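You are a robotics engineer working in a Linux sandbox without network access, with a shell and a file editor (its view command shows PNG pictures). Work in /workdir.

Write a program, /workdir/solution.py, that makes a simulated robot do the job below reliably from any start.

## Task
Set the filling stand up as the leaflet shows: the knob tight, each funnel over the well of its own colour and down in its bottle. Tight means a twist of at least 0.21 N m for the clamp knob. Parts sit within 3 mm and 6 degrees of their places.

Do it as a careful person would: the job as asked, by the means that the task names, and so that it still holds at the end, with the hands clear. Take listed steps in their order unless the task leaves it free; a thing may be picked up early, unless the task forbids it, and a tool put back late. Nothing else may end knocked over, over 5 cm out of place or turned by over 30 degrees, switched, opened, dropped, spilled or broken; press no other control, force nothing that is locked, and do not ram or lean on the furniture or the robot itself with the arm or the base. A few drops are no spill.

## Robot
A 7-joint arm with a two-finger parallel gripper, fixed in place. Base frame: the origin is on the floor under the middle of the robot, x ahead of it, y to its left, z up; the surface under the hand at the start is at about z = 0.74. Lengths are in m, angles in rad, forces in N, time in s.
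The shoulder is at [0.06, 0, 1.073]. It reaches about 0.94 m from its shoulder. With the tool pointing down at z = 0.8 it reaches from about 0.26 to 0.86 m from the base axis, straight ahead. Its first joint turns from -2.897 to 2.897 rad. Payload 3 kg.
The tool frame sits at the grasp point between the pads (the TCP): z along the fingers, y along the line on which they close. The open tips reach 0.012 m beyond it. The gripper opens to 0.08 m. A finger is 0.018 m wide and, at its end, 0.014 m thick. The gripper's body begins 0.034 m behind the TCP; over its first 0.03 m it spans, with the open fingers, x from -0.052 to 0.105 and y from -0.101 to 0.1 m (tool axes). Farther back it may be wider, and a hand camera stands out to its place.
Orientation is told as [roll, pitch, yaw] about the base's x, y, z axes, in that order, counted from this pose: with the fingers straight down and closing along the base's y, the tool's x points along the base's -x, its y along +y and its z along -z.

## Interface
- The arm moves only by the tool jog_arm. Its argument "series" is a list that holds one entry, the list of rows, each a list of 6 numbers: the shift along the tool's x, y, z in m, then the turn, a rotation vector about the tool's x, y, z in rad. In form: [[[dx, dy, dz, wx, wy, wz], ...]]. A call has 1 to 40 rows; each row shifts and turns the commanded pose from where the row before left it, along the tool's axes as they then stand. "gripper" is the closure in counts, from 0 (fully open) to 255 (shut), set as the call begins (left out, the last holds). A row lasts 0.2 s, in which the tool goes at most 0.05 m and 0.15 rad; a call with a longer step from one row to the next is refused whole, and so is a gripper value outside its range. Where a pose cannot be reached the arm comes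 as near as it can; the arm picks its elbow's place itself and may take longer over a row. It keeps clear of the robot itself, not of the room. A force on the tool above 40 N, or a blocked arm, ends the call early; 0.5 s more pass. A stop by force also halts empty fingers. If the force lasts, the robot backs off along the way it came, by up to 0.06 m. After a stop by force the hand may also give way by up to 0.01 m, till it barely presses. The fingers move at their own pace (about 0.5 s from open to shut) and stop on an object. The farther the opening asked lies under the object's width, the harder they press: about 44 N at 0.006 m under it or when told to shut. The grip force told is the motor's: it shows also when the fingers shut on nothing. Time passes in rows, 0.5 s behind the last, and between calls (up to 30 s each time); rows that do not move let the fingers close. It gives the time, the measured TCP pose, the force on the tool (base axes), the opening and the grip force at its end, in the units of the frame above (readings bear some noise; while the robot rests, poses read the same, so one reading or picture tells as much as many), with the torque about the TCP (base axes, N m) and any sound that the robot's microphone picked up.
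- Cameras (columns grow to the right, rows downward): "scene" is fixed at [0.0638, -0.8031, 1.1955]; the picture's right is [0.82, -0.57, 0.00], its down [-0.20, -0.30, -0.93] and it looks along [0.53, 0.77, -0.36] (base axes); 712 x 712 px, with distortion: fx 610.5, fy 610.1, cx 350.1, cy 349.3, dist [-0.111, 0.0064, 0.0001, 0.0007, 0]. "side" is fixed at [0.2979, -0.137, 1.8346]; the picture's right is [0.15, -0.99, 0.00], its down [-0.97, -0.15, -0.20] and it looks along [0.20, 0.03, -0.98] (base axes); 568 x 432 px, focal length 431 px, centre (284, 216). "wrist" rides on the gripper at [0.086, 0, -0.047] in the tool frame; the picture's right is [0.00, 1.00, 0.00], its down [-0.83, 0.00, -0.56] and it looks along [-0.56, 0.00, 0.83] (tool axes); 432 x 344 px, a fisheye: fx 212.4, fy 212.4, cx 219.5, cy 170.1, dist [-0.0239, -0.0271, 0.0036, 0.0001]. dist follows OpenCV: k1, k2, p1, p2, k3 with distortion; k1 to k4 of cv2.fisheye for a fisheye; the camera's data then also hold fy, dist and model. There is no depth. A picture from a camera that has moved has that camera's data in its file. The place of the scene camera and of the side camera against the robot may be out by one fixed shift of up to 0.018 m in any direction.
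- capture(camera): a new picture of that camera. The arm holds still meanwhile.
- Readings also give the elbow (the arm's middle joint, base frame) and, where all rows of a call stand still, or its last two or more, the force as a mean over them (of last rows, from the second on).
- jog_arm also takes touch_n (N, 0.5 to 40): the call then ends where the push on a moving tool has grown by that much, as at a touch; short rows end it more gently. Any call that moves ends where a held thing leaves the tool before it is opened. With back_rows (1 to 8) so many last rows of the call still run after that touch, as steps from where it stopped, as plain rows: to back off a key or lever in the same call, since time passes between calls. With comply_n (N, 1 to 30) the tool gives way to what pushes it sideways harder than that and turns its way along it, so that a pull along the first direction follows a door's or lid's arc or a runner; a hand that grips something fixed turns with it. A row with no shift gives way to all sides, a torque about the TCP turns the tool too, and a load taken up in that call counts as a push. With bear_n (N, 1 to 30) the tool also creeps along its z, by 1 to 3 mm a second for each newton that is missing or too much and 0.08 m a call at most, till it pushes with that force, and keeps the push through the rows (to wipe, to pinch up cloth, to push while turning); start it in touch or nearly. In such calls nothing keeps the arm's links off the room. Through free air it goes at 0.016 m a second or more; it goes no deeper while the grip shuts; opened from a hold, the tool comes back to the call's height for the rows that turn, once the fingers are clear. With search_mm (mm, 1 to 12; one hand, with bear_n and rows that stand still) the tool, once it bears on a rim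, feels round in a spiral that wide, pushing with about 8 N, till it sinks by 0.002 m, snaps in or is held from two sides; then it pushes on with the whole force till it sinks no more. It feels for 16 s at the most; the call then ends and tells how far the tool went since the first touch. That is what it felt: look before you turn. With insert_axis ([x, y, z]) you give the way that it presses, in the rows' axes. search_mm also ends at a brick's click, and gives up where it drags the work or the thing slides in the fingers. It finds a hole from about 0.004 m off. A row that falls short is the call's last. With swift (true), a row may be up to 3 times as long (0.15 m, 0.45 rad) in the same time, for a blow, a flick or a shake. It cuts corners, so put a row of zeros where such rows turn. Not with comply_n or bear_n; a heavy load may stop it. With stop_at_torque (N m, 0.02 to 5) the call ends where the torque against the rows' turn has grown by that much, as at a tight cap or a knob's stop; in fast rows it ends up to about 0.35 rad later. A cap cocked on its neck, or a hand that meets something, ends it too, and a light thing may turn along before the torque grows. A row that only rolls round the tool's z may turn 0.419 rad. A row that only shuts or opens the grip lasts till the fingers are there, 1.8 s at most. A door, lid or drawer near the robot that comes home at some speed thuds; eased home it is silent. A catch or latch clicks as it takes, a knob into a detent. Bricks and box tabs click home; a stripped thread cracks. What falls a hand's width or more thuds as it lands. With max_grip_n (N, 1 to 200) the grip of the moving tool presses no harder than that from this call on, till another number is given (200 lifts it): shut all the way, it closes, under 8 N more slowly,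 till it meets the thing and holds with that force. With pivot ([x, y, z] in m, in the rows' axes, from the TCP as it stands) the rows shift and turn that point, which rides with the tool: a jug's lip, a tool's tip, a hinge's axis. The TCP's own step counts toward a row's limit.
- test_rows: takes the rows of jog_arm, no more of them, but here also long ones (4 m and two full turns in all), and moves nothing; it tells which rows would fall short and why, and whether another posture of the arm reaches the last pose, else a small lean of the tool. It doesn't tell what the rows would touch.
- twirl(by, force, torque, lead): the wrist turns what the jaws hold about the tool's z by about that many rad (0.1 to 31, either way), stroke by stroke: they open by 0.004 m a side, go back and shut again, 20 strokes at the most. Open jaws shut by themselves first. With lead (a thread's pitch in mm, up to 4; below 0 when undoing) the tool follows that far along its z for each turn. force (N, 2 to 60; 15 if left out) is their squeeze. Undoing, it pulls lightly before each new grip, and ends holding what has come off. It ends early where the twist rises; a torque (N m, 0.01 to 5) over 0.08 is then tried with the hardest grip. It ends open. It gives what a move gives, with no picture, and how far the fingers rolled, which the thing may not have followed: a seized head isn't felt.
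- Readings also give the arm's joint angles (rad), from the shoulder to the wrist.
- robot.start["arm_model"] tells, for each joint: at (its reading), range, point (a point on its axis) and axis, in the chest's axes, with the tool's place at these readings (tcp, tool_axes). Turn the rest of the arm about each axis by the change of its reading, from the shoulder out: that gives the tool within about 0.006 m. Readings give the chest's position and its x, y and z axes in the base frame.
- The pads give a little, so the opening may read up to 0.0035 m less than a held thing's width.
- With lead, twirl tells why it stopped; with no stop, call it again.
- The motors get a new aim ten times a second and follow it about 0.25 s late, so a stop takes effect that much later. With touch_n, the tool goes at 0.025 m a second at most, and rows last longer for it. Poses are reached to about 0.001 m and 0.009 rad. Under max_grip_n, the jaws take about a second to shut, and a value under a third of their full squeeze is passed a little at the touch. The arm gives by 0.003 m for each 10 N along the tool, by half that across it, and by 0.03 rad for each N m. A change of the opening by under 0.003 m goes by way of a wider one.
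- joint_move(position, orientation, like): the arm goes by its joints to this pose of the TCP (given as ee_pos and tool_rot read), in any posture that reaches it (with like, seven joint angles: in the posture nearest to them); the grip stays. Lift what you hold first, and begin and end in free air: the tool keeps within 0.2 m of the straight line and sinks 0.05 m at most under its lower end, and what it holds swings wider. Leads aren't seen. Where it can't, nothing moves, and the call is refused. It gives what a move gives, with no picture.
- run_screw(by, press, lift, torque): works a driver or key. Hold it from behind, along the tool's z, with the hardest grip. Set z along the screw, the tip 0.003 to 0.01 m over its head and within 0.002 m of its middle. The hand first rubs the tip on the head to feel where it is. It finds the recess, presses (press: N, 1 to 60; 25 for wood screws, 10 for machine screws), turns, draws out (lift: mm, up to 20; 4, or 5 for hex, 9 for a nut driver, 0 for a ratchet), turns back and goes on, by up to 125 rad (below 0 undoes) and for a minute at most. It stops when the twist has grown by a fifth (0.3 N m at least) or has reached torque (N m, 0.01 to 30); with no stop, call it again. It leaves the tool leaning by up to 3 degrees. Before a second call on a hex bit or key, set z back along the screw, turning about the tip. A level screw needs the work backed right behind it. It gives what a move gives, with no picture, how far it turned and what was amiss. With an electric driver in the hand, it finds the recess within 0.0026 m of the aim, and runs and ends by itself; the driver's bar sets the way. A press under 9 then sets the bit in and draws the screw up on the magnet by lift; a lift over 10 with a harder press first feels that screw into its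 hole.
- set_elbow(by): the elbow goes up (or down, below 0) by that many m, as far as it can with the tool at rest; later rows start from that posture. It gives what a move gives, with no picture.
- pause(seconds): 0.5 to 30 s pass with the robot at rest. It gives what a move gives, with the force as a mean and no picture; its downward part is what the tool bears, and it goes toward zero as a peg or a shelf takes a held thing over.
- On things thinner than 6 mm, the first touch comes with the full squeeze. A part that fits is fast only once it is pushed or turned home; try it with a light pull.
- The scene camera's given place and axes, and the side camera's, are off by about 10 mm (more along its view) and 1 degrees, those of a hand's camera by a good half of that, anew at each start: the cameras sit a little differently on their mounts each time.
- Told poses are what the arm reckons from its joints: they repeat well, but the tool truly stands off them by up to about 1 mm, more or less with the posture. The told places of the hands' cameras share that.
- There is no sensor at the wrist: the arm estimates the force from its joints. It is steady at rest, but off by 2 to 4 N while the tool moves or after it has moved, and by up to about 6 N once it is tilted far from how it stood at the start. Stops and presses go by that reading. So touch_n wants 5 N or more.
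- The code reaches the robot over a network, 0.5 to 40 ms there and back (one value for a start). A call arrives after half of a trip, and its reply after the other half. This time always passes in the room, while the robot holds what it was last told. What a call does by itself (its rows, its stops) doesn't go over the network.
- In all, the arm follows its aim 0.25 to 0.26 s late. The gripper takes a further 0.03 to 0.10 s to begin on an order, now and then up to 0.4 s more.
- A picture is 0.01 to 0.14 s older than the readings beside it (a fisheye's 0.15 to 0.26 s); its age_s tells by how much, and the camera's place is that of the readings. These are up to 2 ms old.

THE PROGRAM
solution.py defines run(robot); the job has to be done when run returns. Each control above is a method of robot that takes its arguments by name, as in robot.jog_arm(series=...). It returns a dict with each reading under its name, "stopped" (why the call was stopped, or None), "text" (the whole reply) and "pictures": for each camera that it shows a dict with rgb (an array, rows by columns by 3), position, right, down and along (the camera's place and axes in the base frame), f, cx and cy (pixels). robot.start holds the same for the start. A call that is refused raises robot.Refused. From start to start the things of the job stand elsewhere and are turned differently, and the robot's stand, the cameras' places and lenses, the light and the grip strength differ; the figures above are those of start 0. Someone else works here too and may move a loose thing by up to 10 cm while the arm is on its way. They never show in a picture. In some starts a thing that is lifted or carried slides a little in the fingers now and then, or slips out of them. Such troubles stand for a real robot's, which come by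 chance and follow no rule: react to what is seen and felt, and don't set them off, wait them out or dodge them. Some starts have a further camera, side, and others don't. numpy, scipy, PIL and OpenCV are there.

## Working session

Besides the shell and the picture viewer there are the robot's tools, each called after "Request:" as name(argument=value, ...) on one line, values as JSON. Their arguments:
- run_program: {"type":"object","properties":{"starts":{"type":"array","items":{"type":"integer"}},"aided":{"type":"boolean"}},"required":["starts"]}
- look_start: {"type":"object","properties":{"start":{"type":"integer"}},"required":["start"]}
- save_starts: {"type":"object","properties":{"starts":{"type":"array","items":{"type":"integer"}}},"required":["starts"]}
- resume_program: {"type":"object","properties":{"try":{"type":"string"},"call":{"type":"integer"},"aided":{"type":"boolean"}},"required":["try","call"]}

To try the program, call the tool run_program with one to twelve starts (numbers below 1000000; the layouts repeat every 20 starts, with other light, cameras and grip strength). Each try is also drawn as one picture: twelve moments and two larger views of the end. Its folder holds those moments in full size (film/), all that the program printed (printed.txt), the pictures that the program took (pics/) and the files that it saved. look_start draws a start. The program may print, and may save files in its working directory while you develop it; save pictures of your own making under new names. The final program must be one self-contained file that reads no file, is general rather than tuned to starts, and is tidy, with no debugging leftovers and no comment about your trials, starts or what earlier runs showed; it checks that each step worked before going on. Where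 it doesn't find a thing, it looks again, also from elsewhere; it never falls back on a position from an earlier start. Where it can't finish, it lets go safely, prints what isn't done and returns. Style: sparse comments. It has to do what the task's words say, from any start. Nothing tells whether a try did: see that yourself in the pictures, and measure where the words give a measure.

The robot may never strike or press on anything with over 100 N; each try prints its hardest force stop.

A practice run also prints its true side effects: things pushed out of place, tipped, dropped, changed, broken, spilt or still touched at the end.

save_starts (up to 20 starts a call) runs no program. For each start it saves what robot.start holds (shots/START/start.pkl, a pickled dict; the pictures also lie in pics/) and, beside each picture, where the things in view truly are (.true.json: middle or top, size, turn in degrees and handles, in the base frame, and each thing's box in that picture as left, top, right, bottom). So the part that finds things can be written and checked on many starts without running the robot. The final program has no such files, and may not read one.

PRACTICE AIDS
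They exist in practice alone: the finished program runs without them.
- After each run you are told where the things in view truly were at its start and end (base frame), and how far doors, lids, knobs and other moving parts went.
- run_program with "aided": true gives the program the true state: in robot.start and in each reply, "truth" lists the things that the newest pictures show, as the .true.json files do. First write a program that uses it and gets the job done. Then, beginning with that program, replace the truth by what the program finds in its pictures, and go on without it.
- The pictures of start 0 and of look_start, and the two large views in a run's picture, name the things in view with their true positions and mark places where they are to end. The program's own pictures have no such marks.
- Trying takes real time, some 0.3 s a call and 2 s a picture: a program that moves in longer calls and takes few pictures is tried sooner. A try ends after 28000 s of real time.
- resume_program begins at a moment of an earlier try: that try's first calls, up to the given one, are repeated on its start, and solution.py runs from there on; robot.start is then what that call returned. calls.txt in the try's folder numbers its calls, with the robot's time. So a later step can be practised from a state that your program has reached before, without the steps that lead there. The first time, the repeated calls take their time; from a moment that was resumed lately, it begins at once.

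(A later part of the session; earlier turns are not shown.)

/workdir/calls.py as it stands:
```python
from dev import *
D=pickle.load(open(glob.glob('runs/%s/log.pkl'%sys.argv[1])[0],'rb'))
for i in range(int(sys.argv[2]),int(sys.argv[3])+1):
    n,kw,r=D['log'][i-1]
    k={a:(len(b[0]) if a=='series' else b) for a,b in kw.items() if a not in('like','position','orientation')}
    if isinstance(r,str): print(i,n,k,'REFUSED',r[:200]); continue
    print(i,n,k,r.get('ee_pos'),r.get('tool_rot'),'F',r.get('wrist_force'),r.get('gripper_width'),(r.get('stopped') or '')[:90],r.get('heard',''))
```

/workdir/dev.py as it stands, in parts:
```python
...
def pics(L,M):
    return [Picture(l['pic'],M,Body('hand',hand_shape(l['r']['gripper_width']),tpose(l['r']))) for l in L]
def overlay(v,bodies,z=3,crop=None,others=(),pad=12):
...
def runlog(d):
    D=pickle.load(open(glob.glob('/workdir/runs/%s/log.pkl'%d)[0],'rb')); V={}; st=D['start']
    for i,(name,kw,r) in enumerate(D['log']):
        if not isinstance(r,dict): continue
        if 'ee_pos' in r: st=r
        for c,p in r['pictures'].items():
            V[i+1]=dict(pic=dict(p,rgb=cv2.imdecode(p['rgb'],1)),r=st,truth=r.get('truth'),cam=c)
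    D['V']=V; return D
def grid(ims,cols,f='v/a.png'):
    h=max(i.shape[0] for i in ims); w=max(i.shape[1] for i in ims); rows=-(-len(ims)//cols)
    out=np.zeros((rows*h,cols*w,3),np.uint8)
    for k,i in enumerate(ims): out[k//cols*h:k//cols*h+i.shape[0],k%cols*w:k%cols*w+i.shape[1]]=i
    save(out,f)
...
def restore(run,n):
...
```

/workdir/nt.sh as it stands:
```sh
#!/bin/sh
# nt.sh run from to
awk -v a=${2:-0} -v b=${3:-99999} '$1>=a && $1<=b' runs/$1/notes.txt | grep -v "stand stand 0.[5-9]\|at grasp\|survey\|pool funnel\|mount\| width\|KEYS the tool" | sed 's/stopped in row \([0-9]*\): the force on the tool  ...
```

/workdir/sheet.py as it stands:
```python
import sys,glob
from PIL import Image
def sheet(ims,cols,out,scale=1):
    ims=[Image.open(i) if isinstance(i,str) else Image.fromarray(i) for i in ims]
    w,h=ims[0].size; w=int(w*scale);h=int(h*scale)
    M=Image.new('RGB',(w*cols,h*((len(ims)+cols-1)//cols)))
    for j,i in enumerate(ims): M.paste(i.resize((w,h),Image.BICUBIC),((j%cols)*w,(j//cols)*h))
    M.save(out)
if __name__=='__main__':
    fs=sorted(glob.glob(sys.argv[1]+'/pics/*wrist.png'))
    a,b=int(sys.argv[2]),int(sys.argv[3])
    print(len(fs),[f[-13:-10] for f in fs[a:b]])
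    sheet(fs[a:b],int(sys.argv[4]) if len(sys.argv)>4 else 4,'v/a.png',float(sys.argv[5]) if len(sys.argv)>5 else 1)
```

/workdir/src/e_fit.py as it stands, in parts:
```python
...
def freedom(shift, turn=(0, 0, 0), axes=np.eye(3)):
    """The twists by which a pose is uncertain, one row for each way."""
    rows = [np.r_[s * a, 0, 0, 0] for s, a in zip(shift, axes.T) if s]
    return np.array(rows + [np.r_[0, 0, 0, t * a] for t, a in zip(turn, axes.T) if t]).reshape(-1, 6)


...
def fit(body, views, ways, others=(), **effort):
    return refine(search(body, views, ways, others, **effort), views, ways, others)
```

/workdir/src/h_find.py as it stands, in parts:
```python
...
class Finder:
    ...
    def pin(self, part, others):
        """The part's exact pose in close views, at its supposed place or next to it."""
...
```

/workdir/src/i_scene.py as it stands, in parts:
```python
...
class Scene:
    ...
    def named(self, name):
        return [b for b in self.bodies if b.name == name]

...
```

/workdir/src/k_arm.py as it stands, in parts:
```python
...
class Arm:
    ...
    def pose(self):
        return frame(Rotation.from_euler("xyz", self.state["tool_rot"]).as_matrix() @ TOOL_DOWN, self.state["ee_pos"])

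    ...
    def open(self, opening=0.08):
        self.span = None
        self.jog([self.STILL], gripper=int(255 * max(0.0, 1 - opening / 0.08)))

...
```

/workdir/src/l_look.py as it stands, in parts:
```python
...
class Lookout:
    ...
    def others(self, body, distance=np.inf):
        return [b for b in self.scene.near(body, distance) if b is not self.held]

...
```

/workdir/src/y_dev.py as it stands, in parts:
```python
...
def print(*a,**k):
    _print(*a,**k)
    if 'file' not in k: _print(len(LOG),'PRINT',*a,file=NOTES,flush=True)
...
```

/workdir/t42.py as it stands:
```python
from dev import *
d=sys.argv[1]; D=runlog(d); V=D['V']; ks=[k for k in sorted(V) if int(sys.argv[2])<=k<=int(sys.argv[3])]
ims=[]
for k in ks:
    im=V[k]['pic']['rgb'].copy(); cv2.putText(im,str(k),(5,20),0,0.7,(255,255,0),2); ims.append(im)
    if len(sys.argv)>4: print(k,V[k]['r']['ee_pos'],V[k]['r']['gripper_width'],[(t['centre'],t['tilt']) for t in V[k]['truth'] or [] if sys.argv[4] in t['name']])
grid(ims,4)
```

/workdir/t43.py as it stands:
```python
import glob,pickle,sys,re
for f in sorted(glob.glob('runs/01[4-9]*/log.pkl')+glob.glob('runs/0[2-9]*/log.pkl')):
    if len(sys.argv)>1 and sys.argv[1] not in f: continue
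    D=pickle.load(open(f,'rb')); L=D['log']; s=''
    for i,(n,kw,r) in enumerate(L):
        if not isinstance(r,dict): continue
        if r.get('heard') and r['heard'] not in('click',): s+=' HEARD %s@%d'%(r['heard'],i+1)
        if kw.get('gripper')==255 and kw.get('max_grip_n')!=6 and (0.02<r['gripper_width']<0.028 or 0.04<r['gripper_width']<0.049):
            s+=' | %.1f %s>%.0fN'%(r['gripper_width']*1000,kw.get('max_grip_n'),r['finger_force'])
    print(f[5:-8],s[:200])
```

```bash
cd /workdir; ./nt.sh 025_start65 270 480 150 | grep -v "wind\|held"; echo; ./nt.sh 025_start71 130 800 150 | grep -v "wind\|approach\|pool" | awk '$1<300 || $1>560'
```

```text
275 confirm knob 0.70 at[0.583 -0.394 0.757] t0.0; (2.3mm 4.8deg)
275 plan 0.0066 0.0515 0 [0.0 0.0 14.2]
279 approach knob 0.67 at[0.583 -0.394 0.757] t0.0; 0.5144 0.9901 (0.1mm 0.0deg)
282 approach knob 0.66 at[0.583 -0.394 0.757] t0.0; 0.6765 0.9901 (0.6mm 0.0deg)
298 over knob 0.70 at[0.54 -0.013 0.969] t0.4; [0.05 -0.11 15.98]
299 down 0.0005759 [1.2 0.6 0.8] touch 10
312 confirm knob 0.76 at[0.54 -0.013 0.953] t0.0; (0.6mm 0.0deg)
312 sits knob [0.06 0.17 -0.75] 2.7e-06
317 twirl None 18.85 0.9555 1.731
318 twirl None 15.71 0.9521 1.721
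319 twirl the twist at the wrist rose to the torque asked for 3.211 0.9518 -0.963
351 confirm knob 0.64 at[0.54 -0.013 0.945] t0.0; (0.6mm 0.0deg)
365 confirm funnel 0.84 at[0.606 -0.255 0.788] t0.0; (1.1mm 0.3deg)
365 plan 0 0.0995 0 [0.0 0.0 67.0]
369 approach funnel 0.85 at[0.606 -0.255 0.788] t0.0; 0.8357 0.9956 (0.1mm 0.0deg)
372 approach funnel 0.84 at[0.606 -0.255 0.788] t0.0; 0.818 0.9953 (0.1mm 0.0deg)
402 over funnel 0.84 at[0.606 -0.031 0.987] t0.1; [-0.19 0.54 64.15]
403 down 0.008448 [0.7 0.3 -0.1] touch 30
404 search 4.809e-05 None
416 confirm funnel 0.79 at[0.605 -0.032 0.923] t0.0; (1.5mm 0.0deg)
416 sits funnel [-1.12 -1.45 -0.29] 3.415e-06
428 confirm funnel 0.85 at[0.836 -0.4 0.78] t0.0; (2.1mm 0.1deg)
428 plan 0.6953 0.0995 30 [0.0 0.0 67.0]
432 approach funnel 0.86 at[0.836 -0.4 0.78] t0.0; 0.8273 0.9668 (0.1mm 0.0deg)
435 approach funnel 0.64 at[0.836 -0.4 0.78] t0.0; 0.02198 0.8927 (0.3mm 0.0deg)
435 PRINT Trying again: the funnel seems to have moved
447 confirm funnel 0.00 at[0.839 -0.398 0.787] t0.3; (7.6mm 0.3deg)
461 find again funnel 0.22 funnel 0.76 at[0.956 -0.359 0.759] t68.1;
471 confirm funnel 0.78 at[0.955 -0.359 0.76] t66.7; (1.4mm 1.6deg)
471 PRINT Stopped because the funnel can't be grasped. Not done: funnel cup
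472 PRINT cpu 51 calls 472 t 833

138 held bottle 0.3219 0.4472 0.1253 [2.48 0.72 -3.0] (3.4mm 0.8deg)
142 held bottle 0.2998 0.4413 0.135 [2.06 0.69 -2.39] (2.9mm 0.5deg)
146 held bottle 0.3201 0.4222 0.1022 [-0.25 0.72 1.64] (2.5mm 1.2deg)
150 held bottle 0.3167 0.4413 0.1192 [-0.31 0.76 1.66] (2.6mm 1.1deg)
153 held bottle 0.3198 0.4129 0.09311 [-0.25 0.65 1.67] (1.8mm 0.0deg)
157 held bottle 0.3426 0.4356 0.08845 [-0.05 0.74 1.43] (1.6mm 0.1deg)
158 over bottle 0.37 at[0.665 -0.101 0.857] t0.2; [0.26 0.16 27.73]
159 down 0.003628 [-1.3 0.1 2.0] touch 15
171 confirm bottle 0.31 at[0.665 -0.1 0.831] t0.0; (1.9mm 0.0deg)
171 sits bottle [-0.28 -0.89 1.58] 2.958e-06
182 confirm bridge 0.86 at[0.541 0.133 0.765] t0.0; (0.4mm 0.2deg)
182 plan 1.711e-08 0.069 8.538e-07 [0.0 0.0 5.0]
197 held bridge 0.7528 0.7811 0.02831 [-0.27 0.5 0.07] (0.6mm 0.2deg)
199 KEYS heard=thud
200 PRINT Trying again: the part has slipped
215 recheck cup 0.334
215 confirm bridge 0.00 at[0.598 -0.072 0.745] t0.0; (0.0mm 0.0deg)
233 find again bridge 0.22 bridge 0.52 at[0.58 0.038 0.767] t0.0;
244 confirm bridge 0.58 at[0.58 0.037 0.767] t0.0; (0.6mm 0.4deg)
244 plan 0.6144 0.069 1.207e-06 [0.0 0.0 5.0]
258 PRINT Trying again: the fingers missed the bridge
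272 confirm bridge 0.63 at[0.584 0.04 0.767] t0.0; (5.7mm 4.6deg)
272 plan 0.6144 0.069 1.708e-06 [0.0 0.0 5.0]
284 PRINT Trying again: the fingers missed the bridge
298 confirm bridge 0.72 at[0.592 0.034 0.765] t0.0; (9.8mm 2.2deg)
298 plan 0.6144 0.069 1.479e-06 [0.0 0.0 5.0]
569 confirm funnel 0.81 at[0.665 -0.101 0.923] t0.0; (1.0mm 0.0deg)
569 sits funnel [0.16 -0.01 -0.36] 4.518e-06
582 confirm cup 0.78 at[0.454 -0.544 0.757] t0.0; (2.9mm 4.4deg)
582 plan 0.1198 0.066 0 [0.0 0.0 33.6]
598 held cup 0.6543 0.6424 -0.0119 [-2.47 0.48 0.83] (3.0mm 1.1deg)
602 held cup 0.623 0.6243 0.00133 [-1.67 0.22 0.5] (1.9mm 0.4deg)
605 held cup 0.626 0.6324 0.006413 [-2.43 0.75 0.95] (2.9mm 0.9deg)
606 over cup 0.78 at[0.665 -0.101 0.993] t0.1; [-0.05 -0.02 30.45]
607 down -0.00065 [-0.2 -1.6 2.2] touch 20
619 confirm cup 0.79 at[0.666 -0.102 0.962] t0.0; (1.2mm 0.0deg)
619 sits cup [-1.13 0.34 -0.88] 4.183e-06
629 confirm cup 0.86 at[0.67 -0.365 0.764] t0.0; (2.0mm 1.7deg)
629 plan 0.1198 0.066 1.708e-06 [0.0 0.0 33.6]
646 held cup 0.6662 0.6849 0.01872 [-2.32 0.62 0.45] (2.7mm 0.9deg)
651 held cup 0.1273 0.6773 0.55 [-1.35 0.55 6.44] (6.6mm 0.3deg)
655 held cup 0.1382 0.6953 0.5152 [-1.71 0.6 6.68] (7.0mm 0.6deg)
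657 KEYS heard=thud
658 KEYS heard=thud thud
658 PRINT Trying again: the part has slipped
671 confirm cup 0.16 at[0.588 -0.143 0.754] t0.0; (8.3mm 0.1deg)
688 find again cup 0.22
736 find again cup inf
776 find again cup inf cup 0.56 at[0.85 0.074 0.774] t99.3;
788 confirm cup 0.48 at[0.867 0.082 0.77] t117.7; (19.1mm 18.4deg)
788 PRINT Stopped because the cup can't be grasped. Not done: cup
789 PRINT cpu 103 calls 789 t 1324
```

```bash
cd /workdir; for r in 025_start72 025_start67; do grep " wind \|twirl\|tight" runs/$r/notes.txt | awk '{if ($2=="wind") printf "%.2f/%.1f ",$3,$4*1000; else print "\n" $0}' | cut -c1-200; done; python3 t43.py 025
```

```text
293 twirl None 18.85 0.9555 1.78

294 twirl None 15.71 0.9524 1.803

295 twirl the twist at the wrist rose to the torque asked for 3.718 0.9509 -1.382
0.28/30.6 0.40/31.1 
320 PRINT Trying again: the knob isn't tight yet

337 twirl the twist at the wrist rose to the torque asked for 3.787 0.9535 -0.585
0.39/29.5 0.28/30.4 
362 PRINT Trying again: the knob isn't tight yet

379 twirl the twist at the wrist rose to the torque asked for 4.189 0.9528 -2.012
0.19/29.3 0.39/29.8 0.29/30.5 
405 PRINT Trying again: the knob isn't tight yet

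422 twirl the twist at the wrist rose to the torque asked for 6.597 0.9557 -1.185
0.08/29.8 0.47/29.3 0.53/30.1 0.43/30.6 

320 twirl None 18.85 0.954 1.724

321 twirl None 15.71 0.9512 1.705

322 twirl the twist at the wrist rose to the torque asked for 3.211 0.9507 -0.972
0.15/31.5 0.08/31.2 -0.16/30.7 0.02/30.2 -0.07/29.4 0.37/29.4 0.42/29.4 0.10/29.9 0.36/30.7 
356 PRINT Trying again: the knob isn't tight yet

372 twirl the twist at the wrist rose to the torque asked for 0.681 0.9518 -1.618
0.38/31.5 0.44/31.5 0.41/31.5 0.18/31.2 0.16/30.7 0.34/29.9 0.37/29.4 0.72/29.9 0.59/30.4 
025_start65  | 24.2 19>20N | 24.6 19>19N
025_start66  | 25.0 19>17N | 24.9 19>17N
025_start67  | 45.5 19>15N | 24.7 19>16N | 25.0 19>16N
025_start68  | 45.1 19>17N | 25.0 19>18N | 24.0 19>20N
025_start69  | 24.1 19>16N | 25.2 19>18N
025_start70  | 24.3 19>15N | 25.0 19>15N
025_start71  | 23.5 19>17N | 24.6 19>17N HEARD thud@199 HEARD thud@657 HEARD thud, thud@658
025_start72  | 46.6 19>15N | 25.0 19>16N | 25.1 19>16N
025_start73  | 45.4 19>17N | 24.8 19>17N | 24.8 19>18N
025_start74  | 23.9 19>18N | 24.3 19>20N
025_start75  | 24.4 19>16N | 23.9 19>17N HEARD thud@524
025_start76  | 45.4 19>17N | 24.8 19>18N | 24.6 19>16N
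```

```bash
cd /workdir; python3 calls.py 025_start71 638 662; python3 calls.py 025_start71 190 202; python3 t42.py 025_start71 640 671; grep -n -B8 -A3 "has slipped" runs/02[2-5]*/notes.txt | grep "held\|slipped\|heard\|plan" | cut -c6-140
```

```text
638 capture {'camera': 'wrist'} None None F None None  
639 jog_arm {'series': 10, 'touch_n': 9} [0.6705, -0.3646, 0.7812] [0.0, 0.0, 2.609] F [-2.8, -0.1, 1.3] 0.0771  
640 jog_arm {'series': 1, 'gripper': 255, 'max_grip_n': 6} [0.6705, -0.3647, 0.7815] [0.0, 0.0, 2.609] F [-2.7, -0.1, 1.2] 0.0525  
641 jog_arm {'series': 1, 'gripper': 255, 'max_grip_n': 6} [0.6705, -0.3647, 0.7815] [0.0, 0.0, 2.609] F [-2.4, -0.1, 1.2] 0.0525  
642 jog_arm {'series': 1, 'gripper': 255, 'max_grip_n': 30} [0.6705, -0.3647, 0.7815] [0.0, 0.0, 2.609] F [-2.8, 0.1, 1.1] 0.0522  
643 jog_arm {'series': 5, 'touch_n': 12} [0.67, -0.365, 0.8004] [0.0, 0.0, 2.6] F [-1.4, -2.4, -1.0] 0.0522  
644 jog_arm {'series': 17, 'touch_n': 20} [0.671, -0.3658, 0.8822] [-0.002, -0.007, 2.601] F [-0.8, -1.4, 0.3] 0.0522  
645 pause {'seconds': 0.5} [0.6711, -0.3657, 0.8822] [-0.002, -0.007, 2.601] F [-0.9, -1.6, 0.5] 0.0522  
646 capture {'camera': 'wrist'} None None F None None  
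647 joint_move {} [0.6715, -0.3653, 0.9507] [-0.002, -0.009, 2.601] F [-0.4, -2.5, 0.5] 0.0519  
648 joint_move {} [0.6297, -0.2088, 1.0219] [0.005, -0.002, 2.784] F [-1.2, -1.8, -1.5] 0.0516  
649 joint_move {} [0.5307, -0.0799, 1.0458] [-0.002, -0.003, 2.962] F [-0.1, -2.1, 0.5] 0.0513  
650 pause {'seconds': 0.5} [0.5306, -0.0797, 1.0457] [-0.002, -0.003, 2.962] F [0.0, -2.3, 0.4] 0.0513  
651 capture {'camera': 'wrist'} None None F None None  
652 jog_arm {'series': 2, 'touch_n': 9} [0.5304, -0.0798, 1.0712] [-0.002, -0.003, 2.962] F [-1.8, -1.2, -1.6] 0.0513  
653 pause {'seconds': 0.5} [0.5304, -0.0798, 1.0708] [-0.002, -0.003, 2.962] F [-1.6, -1.1, -1.0] 0.0513  
654 capture {'camera': 'wrist'} None None F None None  
655 jog_arm {'series': 2, 'touch_n': 9} [0.5305, -0.0798, 1.0457] [-0.002, -0.003, 2.962] F [-1.1, -1.0, 1.7] 0.0513  
656 joint_move {} [0.567, -0.1465, 1.0927] [-0.307, 0.175, 1.903] F [-0.3, -2.6, 0.7] 0.0513  
657 joint_move {} [0.5676, -0.1465, 1.031] [-0.304, 0.171, 1.902] F [-0.3, -2.4, -0.6] 0.0 the held thing left the tool; the commanded pose is now the measured one thud
658 pause {'seconds': 1} [0.5677, -0.1466, 1.0315] [-0.305, 0.171, 1.902] F [-0.2, -2.3, 0.2] 0.0  thud, thud
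659 jog_arm {'series': 1, 'gripper': 10} [0.5677, -0.1466, 1.0315] [-0.305, 0.171, 1.902] F [-0.3, -2.1, 0.3] 0.0768  
660 joint_move {} [0.5154, -0.1943, 0.9783] [-0.354, -0.005, 1.292] F [0.0, -1.4, 0.6] 0.0768  
661 joint_move {} [0.5158, -0.1948, 0.9085] [-0.353, -0.003, 1.295] F [-1.2, -2.3, 1.2] 0.0768  
662 pause {'seconds': 0.5} [0.5159, -0.1947, 0.9088] [-0.353, -0.002, 1.295] F [-1.0, -2.0, 0.5] 0.0768  
190 jog_arm {'series': 9, 'touch_n': 9} [0.5403, 0.1325, 0.7658] [-0.004, 0.0, 1.705] F [-0.7, -0.4, 2.6] 0.0737  
191 jog_arm {'series': 1, 'gripper': 255, 'max_grip_n': 6} [0.5403, 0.1325, 0.7658] [-0.004, 0.0, 1.705] F [-0.5, -0.5, 2.3] 0.0519  
192 jog_arm {'series': 1, 'gripper': 255, 'max_grip_n': 6} [0.5403, 0.1325, 0.7658] [-0.004, 0.0, 1.705] F [-0.5, -0.5, 2.3] 0.0519  
193 jog_arm {'series': 1, 'gripper': 255, 'max_grip_n': 30} [0.5403, 0.1325, 0.7658] [-0.004, 0.0, 1.705] F [-0.7, -0.6, 2.3] 0.0519  
194 jog_arm {'series': 5, 'touch_n': 12} [0.54, 0.1329, 0.7852] [-0.004, 0.0, 1.705] F [-0.6, -0.5, -1.3] 0.0519  
195 jog_arm {'series': 17, 'touch_n': 20} [0.5403, 0.134, 0.8652] [0.005, 0.0, 1.716] F [-2.3, -0.3, -0.6] 0.0519  
196 pause {'seconds': 0.5} [0.5402, 0.1338, 0.8653] [0.005, 0.0, 1.716] F [-2.1, -0.6, -0.6] 0.0519  
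197 capture {'camera': 'wrist'} None None F None None  
198 joint_move {} [0.54, 0.1336, 1.0047] [0.005, 0.0, 1.716] F [0.3, -1.2, -1.8] 0.0519  
199 joint_move {} [0.5966, -0.0733, 1.0014] [0.002, 0.002, -0.035] F [-2.3, -2.4, 0.4] 0.0 the held thing left the tool; the commanded pose is now the measured one thud
200 pause {'seconds': 1} [0.5969, -0.0718, 1.0013] [0.002, 0.002, -0.026] F [-1.7, -0.9, 1.0] 0.0  
201 jog_arm {'series': 1, 'gripper': 19} [0.597, -0.0718, 1.0013] [0.002, 0.002, -0.026] F [-1.4, -1.2, 1.2] 0.0737  
202 joint_move {} [0.5636, -0.0031, 0.9933] [-0.002, 0.0, -1.183] F [-0.9, -1.4, -0.1] 0.0737  
022_start48/notes.txt-7-69 plan 2.77 None 28.52 [-3.51, 0.88, 22.63]
022_start48/notes.txt-12-87 held bottle 0.1684 0.2835 0.1151 [-2.18, -0.85, -1.02] (3.8mm 2.1deg)
022_start48/notes.txt-13-91 held bottle 0.1902 0.2885 0.07004 [0.74, -0.89, 0.22] (2.7mm 1.9deg)
022_start48/notes.txt-14-97 held bottle 0.3715 0.3974 0.02586 [-3.12, 0.24, 1.21] (2.3mm 1.6deg)
022_start48/notes.txt:15:99 PRINT Trying again: the bottle has slipped
022_start48/notes.txt-138-500 plan 0.01998 0.0995 0 [0.0, 0.0, 67.0]
022_start48/notes.txt:144:515 PRINT Trying again: the funnel has slipped
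023_start46/notes.txt-44-172 plan 1.341e-08 0.069 0 [0.0, 0.0, 5.0]
023_start46/notes.txt-49-187 held bridge 0.6153 0.7847 0.1694 [0.22, 0.86, 0.12] (0.9mm 0.2deg)
023_start46/notes.txt-50-191 held bridge 0.3941 0.5137 -0.004138 [0.23, 0.87, 0.11] (0.9mm 0.2deg)
023_start46/notes.txt:51:193 PRINT Trying again: the bridge has slipped
025_start65/notes.txt-42-173 plan 1.542e-08 0.069 8.538e-07 [0.0, 0.0, 5.0]
025_start65/notes.txt:47:188 PRINT Trying again: the part has slipped
025_start66/notes.txt-142-467 plan 0.9879 0.066 18.41 [-0.0, 0.0, 38.0]
025_start66/notes.txt:147:481 PRINT Trying again: the part has slipped
025_start66/notes.txt-150-495 plan 1.028 0.066 22.09 [0.28, -0.08, 36.23]
025_start69/notes.txt-140-503 plan 0.1708 0.066 0 [0.0, 0.0, 33.6]
025_start69/notes.txt:145:518 PRINT Trying again: the part has slipped
025_start69/notes.txt-147-530 plan 0.1768 0.066 0 [0.0, 0.0, 33.6]
025_start71/notes.txt-48-182 plan 1.711e-08 0.069 8.538e-07 [0.0, 0.0, 5.0]
025_start71/notes.txt-53-197 held bridge 0.7528 0.7811 0.02831 [-0.27, 0.5, 0.07] (0.6mm 0.2deg)
025_start71/notes.txt-54-199 KEYS heard=thud
025_start71/notes.txt:55:200 PRINT Trying again: the part has slipped
025_start71/notes.txt-190-646 held cup 0.6662 0.6849 0.01872 [-2.32, 0.62, 0.45] (2.7mm 0.9deg)
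025_start71/notes.txt-191-651 held cup 0.1273 0.6773 0.55 [-1.35, 0.55, 6.44] (6.6mm 0.3deg)
025_start71/notes.txt-192-655 held cup 0.1382 0.6953 0.5152 [-1.71, 0.6, 6.68] (7.0mm 0.6deg)
025_start71/notes.txt-193-657 KEYS heard=thud
025_start71/notes.txt-194-658 KEYS heard=thud, thud
025_start71/notes.txt:195:658 PRINT Trying again: the part has slipped
025_start75/notes.txt-151-510 plan 0.5126 0.066 16.5 [-0.37, 1.12, 35.7]
025_start75/notes.txt-156-524 KEYS heard=thud
025_start75/notes.txt:157:525 PRINT Trying again: the part has slipped
025_start75/notes.txt-160-536 plan 0.5126 0.066 16.5 [-0.36, 1.13, 35.7]
```

View /workdir/v/a.png

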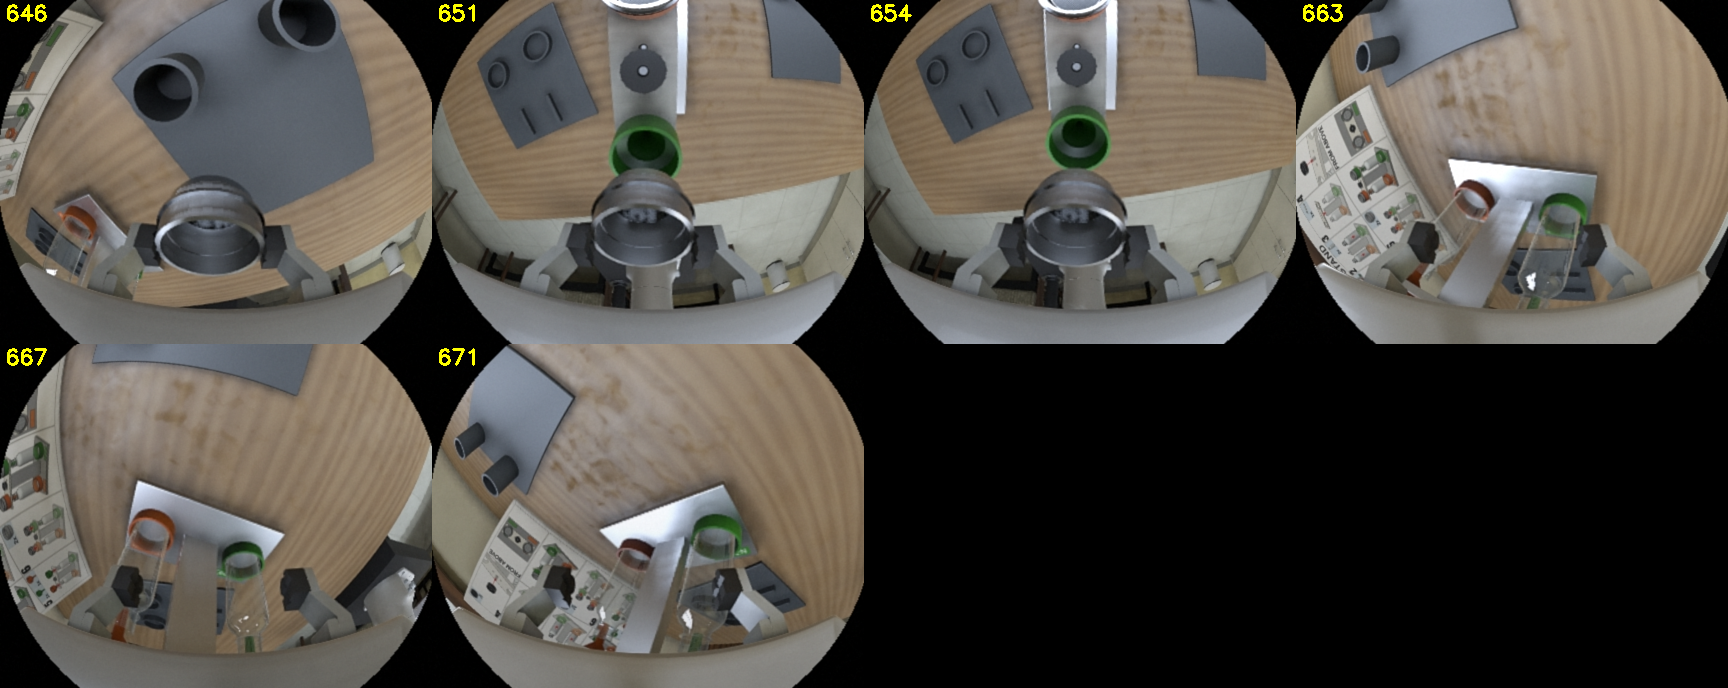

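```bash
cd /workdir; export OMP_NUM_THREADS=1 OPENBLAS_NUM_THREADS=1; python3 - <<'E'
import glob
for f in sorted(glob.glob('runs/02[2-5]*/notes.txt')):
    L=[l.split() for l in open(f)]; out=[]
    for i,l in enumerate(L):
        if l[1]=='width':
            j=next((k for k in range(i,len(L)) if L[k][1] in('over','put','PRINT')),len(L)-1)
            held=[m for m in L[i:j] if m[1]=='held']
            if L[j][1]=='over':
                st=[m for m in L[i:j] if m[1]=='stand']
                if len(st)!=2 or min(float(m[3]) for m in st)<0.5: out.append('%s %s %s calls %d'%(l[0],held[0][2],[(m[0],m[3]) for m in st],int(L[j][0])-int(l[0])))
    if out: print(f[5:-10],out)
E
python3 t42.py 025_start71 234 300
```

```text
022_start30 ["366 funnel [('391', '0.70')] calls 34"]
022_start34 ["347 funnel [('371', '0.74')] calls 34", "526 cup [('546', '0.74')] calls 29"]
022_start35 ["80 bottle [('100', '0.50'), ('103', '0.42')] calls 24", "495 funnel [('526', '0.76')] calls 47"]
022_start36 ["371 funnel [('390', '0.74')] calls 27", "435 funnel [('454', '0.73')] calls 27"]
023_start38 ["324 funnel [('343', '0.77')] calls 27"]
023_start39 ["479 funnel [('490', '0.67')] calls 19"]
023_start40 ["388 funnel [('407', '0.75')] calls 27"]
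023_start41 ["117 bottle [('128', '0.47'), ('131', '0.47')] calls 15", "356 funnel [('382', '0.75')] calls 36"]
023_start42 ["362 funnel [('388', '0.72')] calls 33", "432 funnel [('453', '0.71')] calls 29"]
023_start45 ["393 funnel [('414', '0.72')] calls 28"]
023_start49 ["122 bottle [('133', '0.45'), ('136', '0.47')] calls 15"]
023_start52 ["115 bottle [('131', '0.38'), ('142', '0.60'), ('154', '0.58')] calls 40"]
024_start53 ["437 funnel [('459', '0.72')] calls 30"]
024_start54 ["314 funnel [('335', '0.76')] calls 30"]
024_start55 ["81 bottle [('113', '0.65'), ('122', '0.43')] calls 42"]
024_start56 ["366 funnel [('385', '0.75')] calls 27"]
024_start57 ["487 funnel [('506', '0.74')] calls 26"]
024_start60 ["330 funnel [('355', '0.74')] calls 32", "399 funnel [('418', '0.74')] calls 31"]
024_start61 ["125 bottle [('142', '0.45'), ('149', '0.44')] calls 25", "399 funnel [('425', '0.74')] calls 36"]
024_start62 ["318 funnel [('338', '0.80')] calls 28"]
024_start64 ["407 funnel [('427', '0.74')] calls 27"]
025_start68 ["125 bottle [('133', '0.46'), ('136', '0.44')] calls 12"]
025_start69 ["352 funnel [('373', '0.75')] calls 28"]
025_start72 ["112 bottle [('121', '0.43'), ('124', '0.46')] calls 13"]
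025_start73 ["506 funnel [('537', '0.71')] calls 47"]
025_start74 ["179 bridge [('197', '0.70')] calls 25", "336 funnel [('360', '0.71')] calls 34", "407 funnel [('429', '0.70')] calls 30"]
025_start75 ["81 bottle [('109', '0.62'), ('122', '0.46')] calls 42", "373 funnel [('380', '0.72')] calls 11"]
025_start76 ["363 funnel [('382', '0.72')] calls 27", "429 funnel [('448', '0.71')] calls 27"]
```

View /workdir/v/a.png

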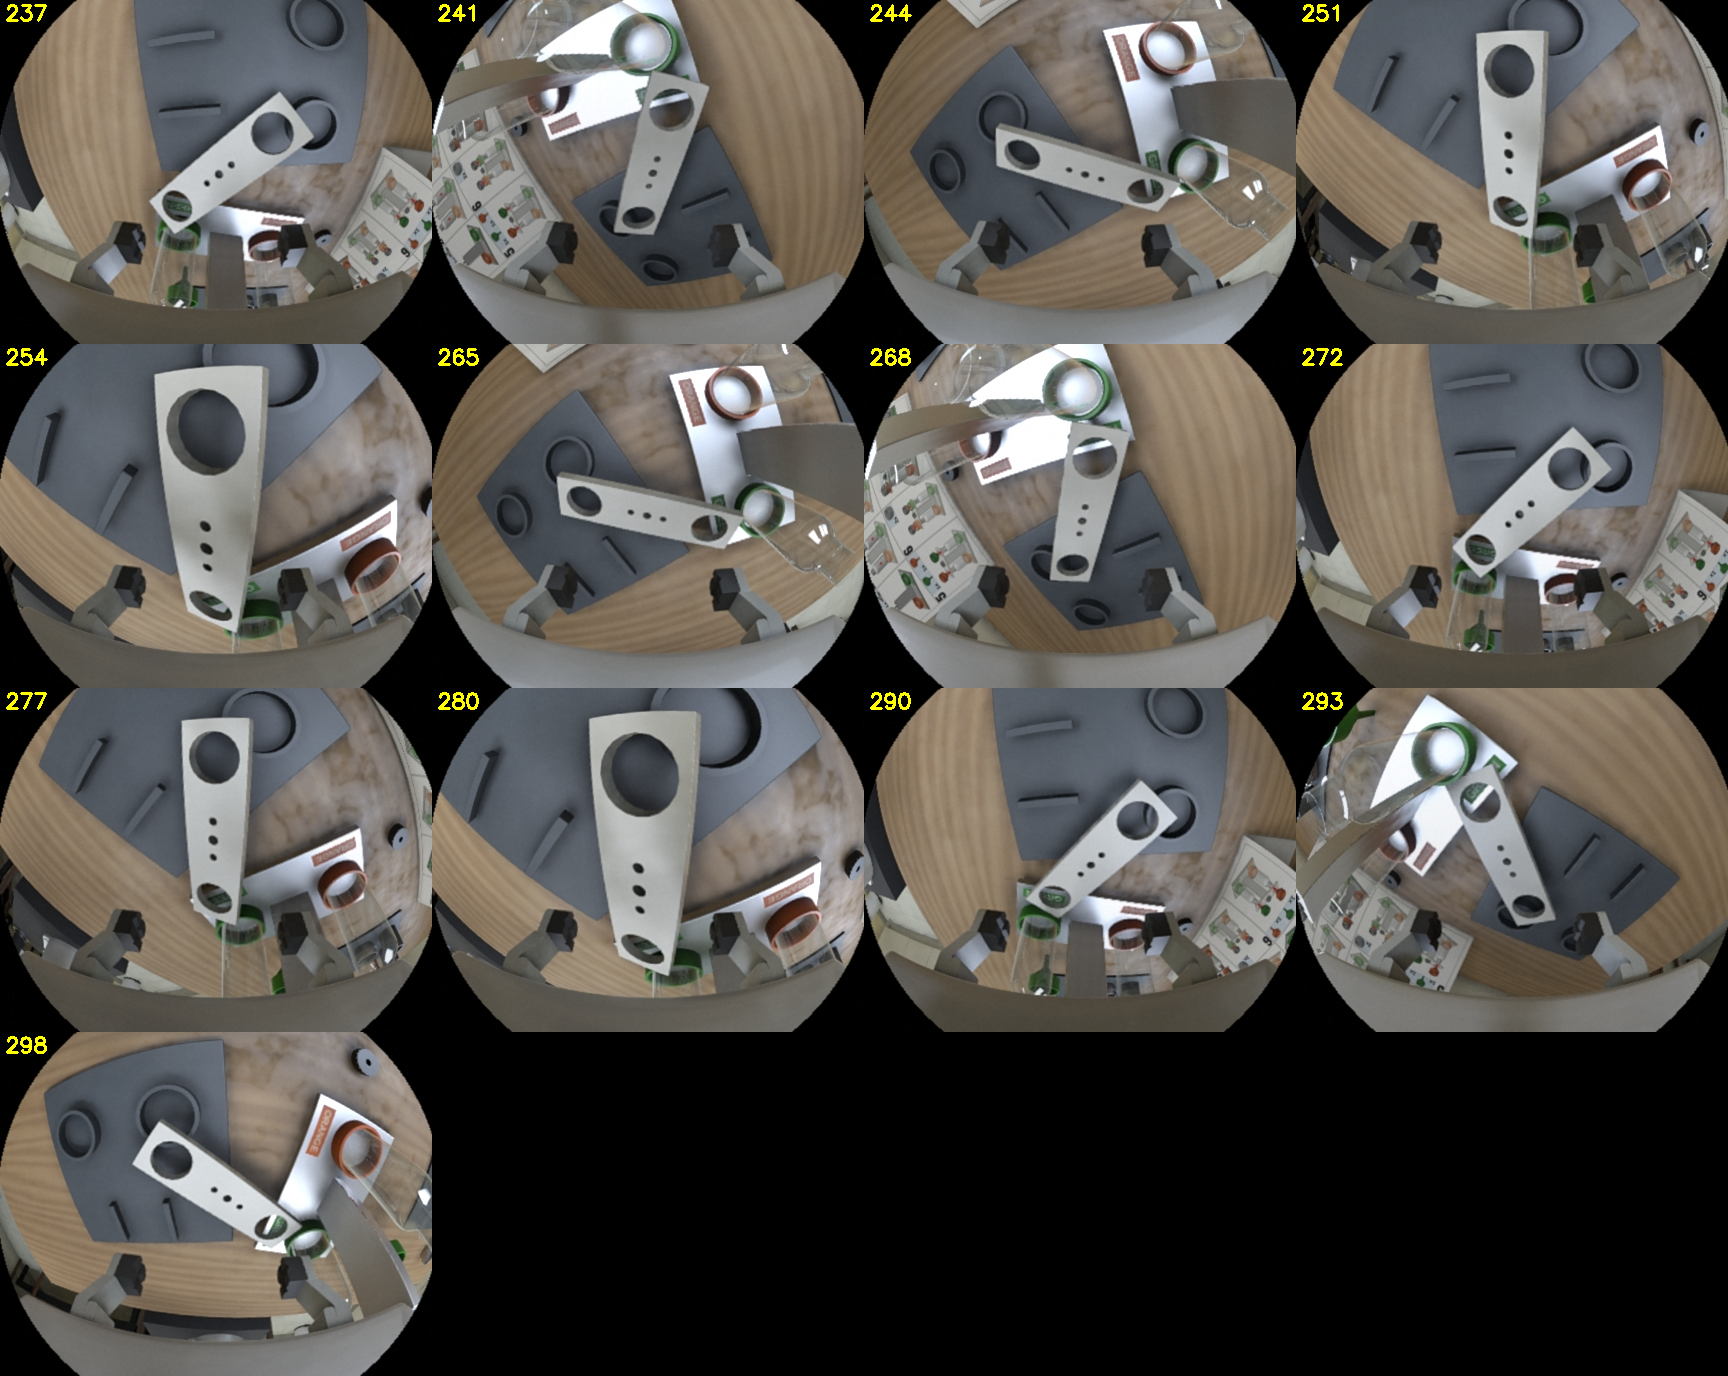

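```bash
cd /workdir; export OMP_NUM_THREADS=1 OPENBLAS_NUM_THREADS=1; (python3 replay.py 025_start71 236 &  python3 replay.py 025_start71 649; wait); cat > t54.py <<'E'
from dev import *
run='025_start71'; D=runlog(run); V=D['V']; job=restore(run,236); ims=[]
part=job.scene.named('bridge')[0]
for ks in ((237,241,244),(265,268,272),(290,293,298)):
    views=pics([V[k] for k in ks],job.arm.mount)
    F=Finder(views,table=job.scene.table); b=F.pin(part,job.others(part,0.12)); print(b.score,b.middle,np.degrees(np.arccos(b.pose[2,2])))
    t=time.time()
    for w in (1,2):
        c=fit(b,F.canvases,freedom((0.003,0.003,0.004*w),(0.1*w,0.04*w,0.03),b.pose[:3,:3]),F.known,tries=300,rounds=5)
        print('  ',c.score,c.middle,np.degrees(np.arcsin(c.pose[2,:2])),time.time()-t)
    part.pose=b.pose
    ims+=[overlay(v,[x],crop=400) for v in views[:2] for x in (b,c)]
grid(ims,4)
E
python3 t54.py
```

```text
Trying again: the part has slipped
halt Halt()
Trying again: the part has slipped
Trying again: the fingers missed the bridge
Trying again: the fingers missed the bridge
halt Halt()
0.578552355202866 [0.5799 0.0372 0.767 ] 1.2074182697257333e-06
   0.7921967964059087 [0.5804 0.0368 0.768 ] [ 0.55   25.7381] 0.20830416679382324
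   0.7920952718825129 [0.5805 0.0368 0.7681] [ 0.5567 25.7781] 0.41129231452941895
0.6261560224719359 [0.5844 0.0402 0.7665] 1.4787793334710982e-06
   0.8056701622121667 [0.585  0.0399 0.7665] [ 1.1857 23.8193] 0.2050333023071289
   0.8056499462010516 [0.585  0.0399 0.7665] [ 1.1902 23.8426] 0.40845298767089844
0.7171393396010421 [0.5924 0.0344 0.7651] 1.9090959104164224e-06
   0.7948298130820327 [0.5933 0.0342 0.7633] [-2.583   2.6216] 0.20170903205871582
   0.7948493955457311 [0.5933 0.0342 0.7633] [-2.5831  2.6312] 0.4044485092163086
```

View /workdir/v/a.png

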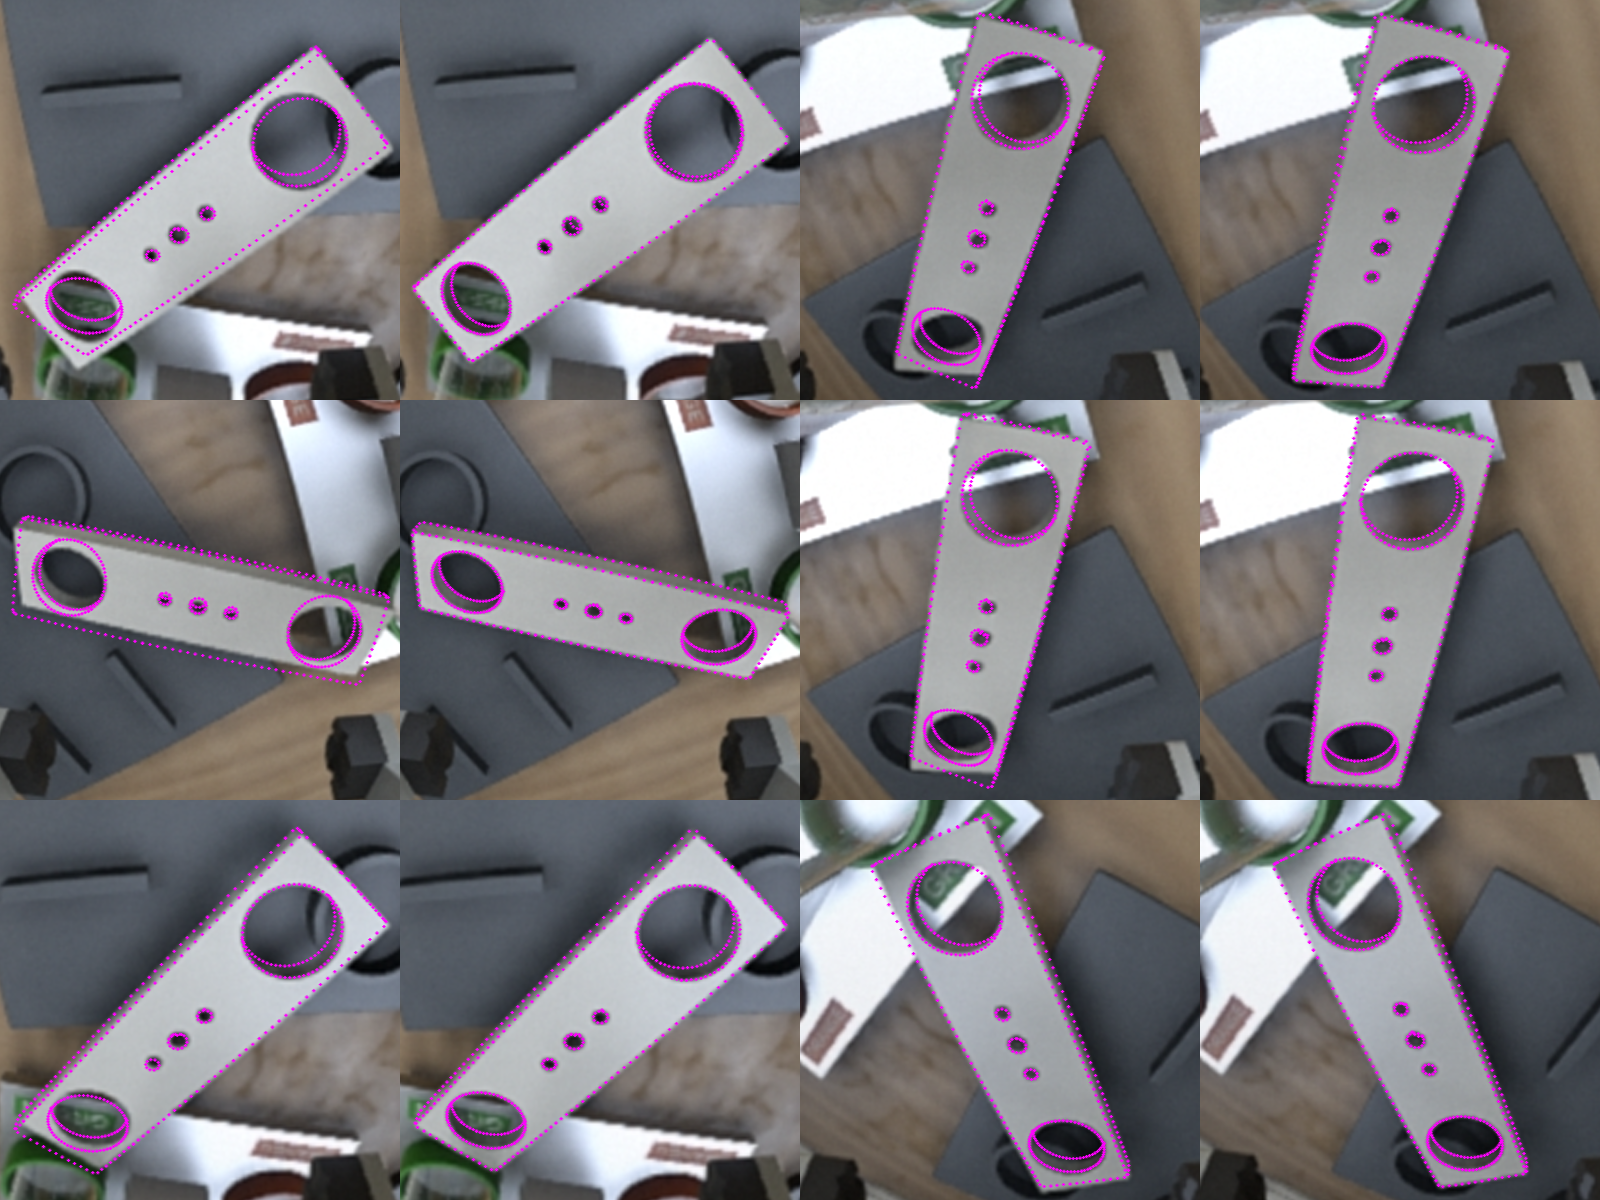

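```bash
cd /workdir; ./nt.sh 025_start65 186 250 150 | grep -v "held\|approach"; ./nt.sh 023_start46 192 260 150| grep -v "held\|approach"; for r in 025_start66 025_start69 025_start75; do ./nt.sh $r 478 560 150 | grep -A4 slipped; done
```

```text
188 PRINT Trying again: the part has slipped
201 confirm bridge -0.00 at[0.563 0.257 0.745] t0.0; (6.0mm 0.1deg)
214 pool bridge 0.78 at[0.568 0.252 0.764] t0.0; bridge 0.78 at[0.569 0.252 0.764] t0.0; bridge 0.18 at[0.561 0.189 0.765] t0.0;
214 find again bridge 0.22 bridge 0.78 at[0.568 0.252 0.764] t0.0;
224 confirm bridge 0.84 at[0.569 0.252 0.765] t0.0; (0.5mm 0.1deg)
224 plan 1.542e-08 0.069 8.538e-07 [0.0 0.0 5.0]
248 over bridge 0.84 at[0.539 -0.013 0.966] t0.3; [-0.52 -0.14 34.07]
249 down 0.02357 [0.7 0.4 0.7] touch 8
193 PRINT Trying again: the bridge has slipped
208 confirm bridge -0.02 at[0.521 -0.205 0.745] t0.0; (1.4mm 0.5deg)
226 pool bridge 0.29 at[0.565 -0.067 0.765] t0.0; bridge 0.07 at[0.422 -0.208 0.765] t0.0; bridge 0.04 at[0.366 -0.219 0.765] t0.0;
226 find again bridge 0.22
481 PRINT Trying again: the part has slipped
495 confirm cup 0.71 at[0.613 -0.328 0.756] t0.0; (31.8mm 0.0deg)
495 plan 1.028 0.066 22.09 [0.28 -0.08 36.23]
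503 approach cup 0.75 at[0.613 -0.329 0.756] t0.0; 0.704 0.9935 (0.2mm 0.0deg)
506 approach cup 0.78 at[0.613 -0.329 0.756] t0.0; 0.6897 0.9936 (0.2mm 0.0deg)
518 PRINT Trying again: the part has slipped
530 confirm cup 0.85 at[0.819 -0.168 0.756] t0.0; (1.9mm 0.0deg)
530 plan 0.1768 0.066 0 [0.0 0.0 33.6]
536 approach cup 0.86 at[0.819 -0.168 0.756] t0.0; 0.85 0.9934 (0.1mm 0.0deg)
539 approach cup 0.87 at[0.819 -0.168 0.757] t0.0; 0.8564 0.9934 (0.1mm 0.0deg)
525 PRINT Trying again: the part has slipped
536 confirm cup 0.83 at[0.62 -0.349 0.765] t0.0; (8.0mm 0.0deg)
536 plan 0.5126 0.066 16.5 [-0.36 1.13 35.7]
541 approach cup 0.85 at[0.62 -0.349 0.765] t0.0; 0.8384 0.9934 (0.2mm 0.0deg)
544 approach cup 0.83 at[0.619 -0.349 0.765] t0.0; 0.7618 0.9935 (0.3mm 0.0deg)
```

```bash
cd /workdir; ./nt.sh 023_start46 226 330 150| grep -v "held\|approach" | head; python3 t42.py 023_start46 194 226
```

```text
226 pool bridge 0.29 at[0.565 -0.067 0.765] t0.0; bridge 0.07 at[0.422 -0.208 0.765] t0.0; bridge 0.04 at[0.366 -0.219 0.765] t0.0;
226 find again bridge 0.22
271 find again bridge inf bridge 0.78 at[0.576 0.068 0.766] t0.0;
283 confirm bridge 0.84 at[0.577 0.068 0.765] t0.0; (0.9mm 0.1deg)
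283 plan 2.305e-08 0.069 1.207e-06 [0.0 0.0 5.0]
318 over bridge 0.84 at[0.522 -0.205 0.967] t0.3; [0.28 -0.27 34.34]
319 down -0.0002578 [-1.6 1.2 0.8] touch 21
330 confirm bridge 0.70 at[0.522 -0.205 0.932] t0.0; (0.8mm 0.2deg)
330 sits bridge [0.03 0.21 -0.35] 3.415e-06
```

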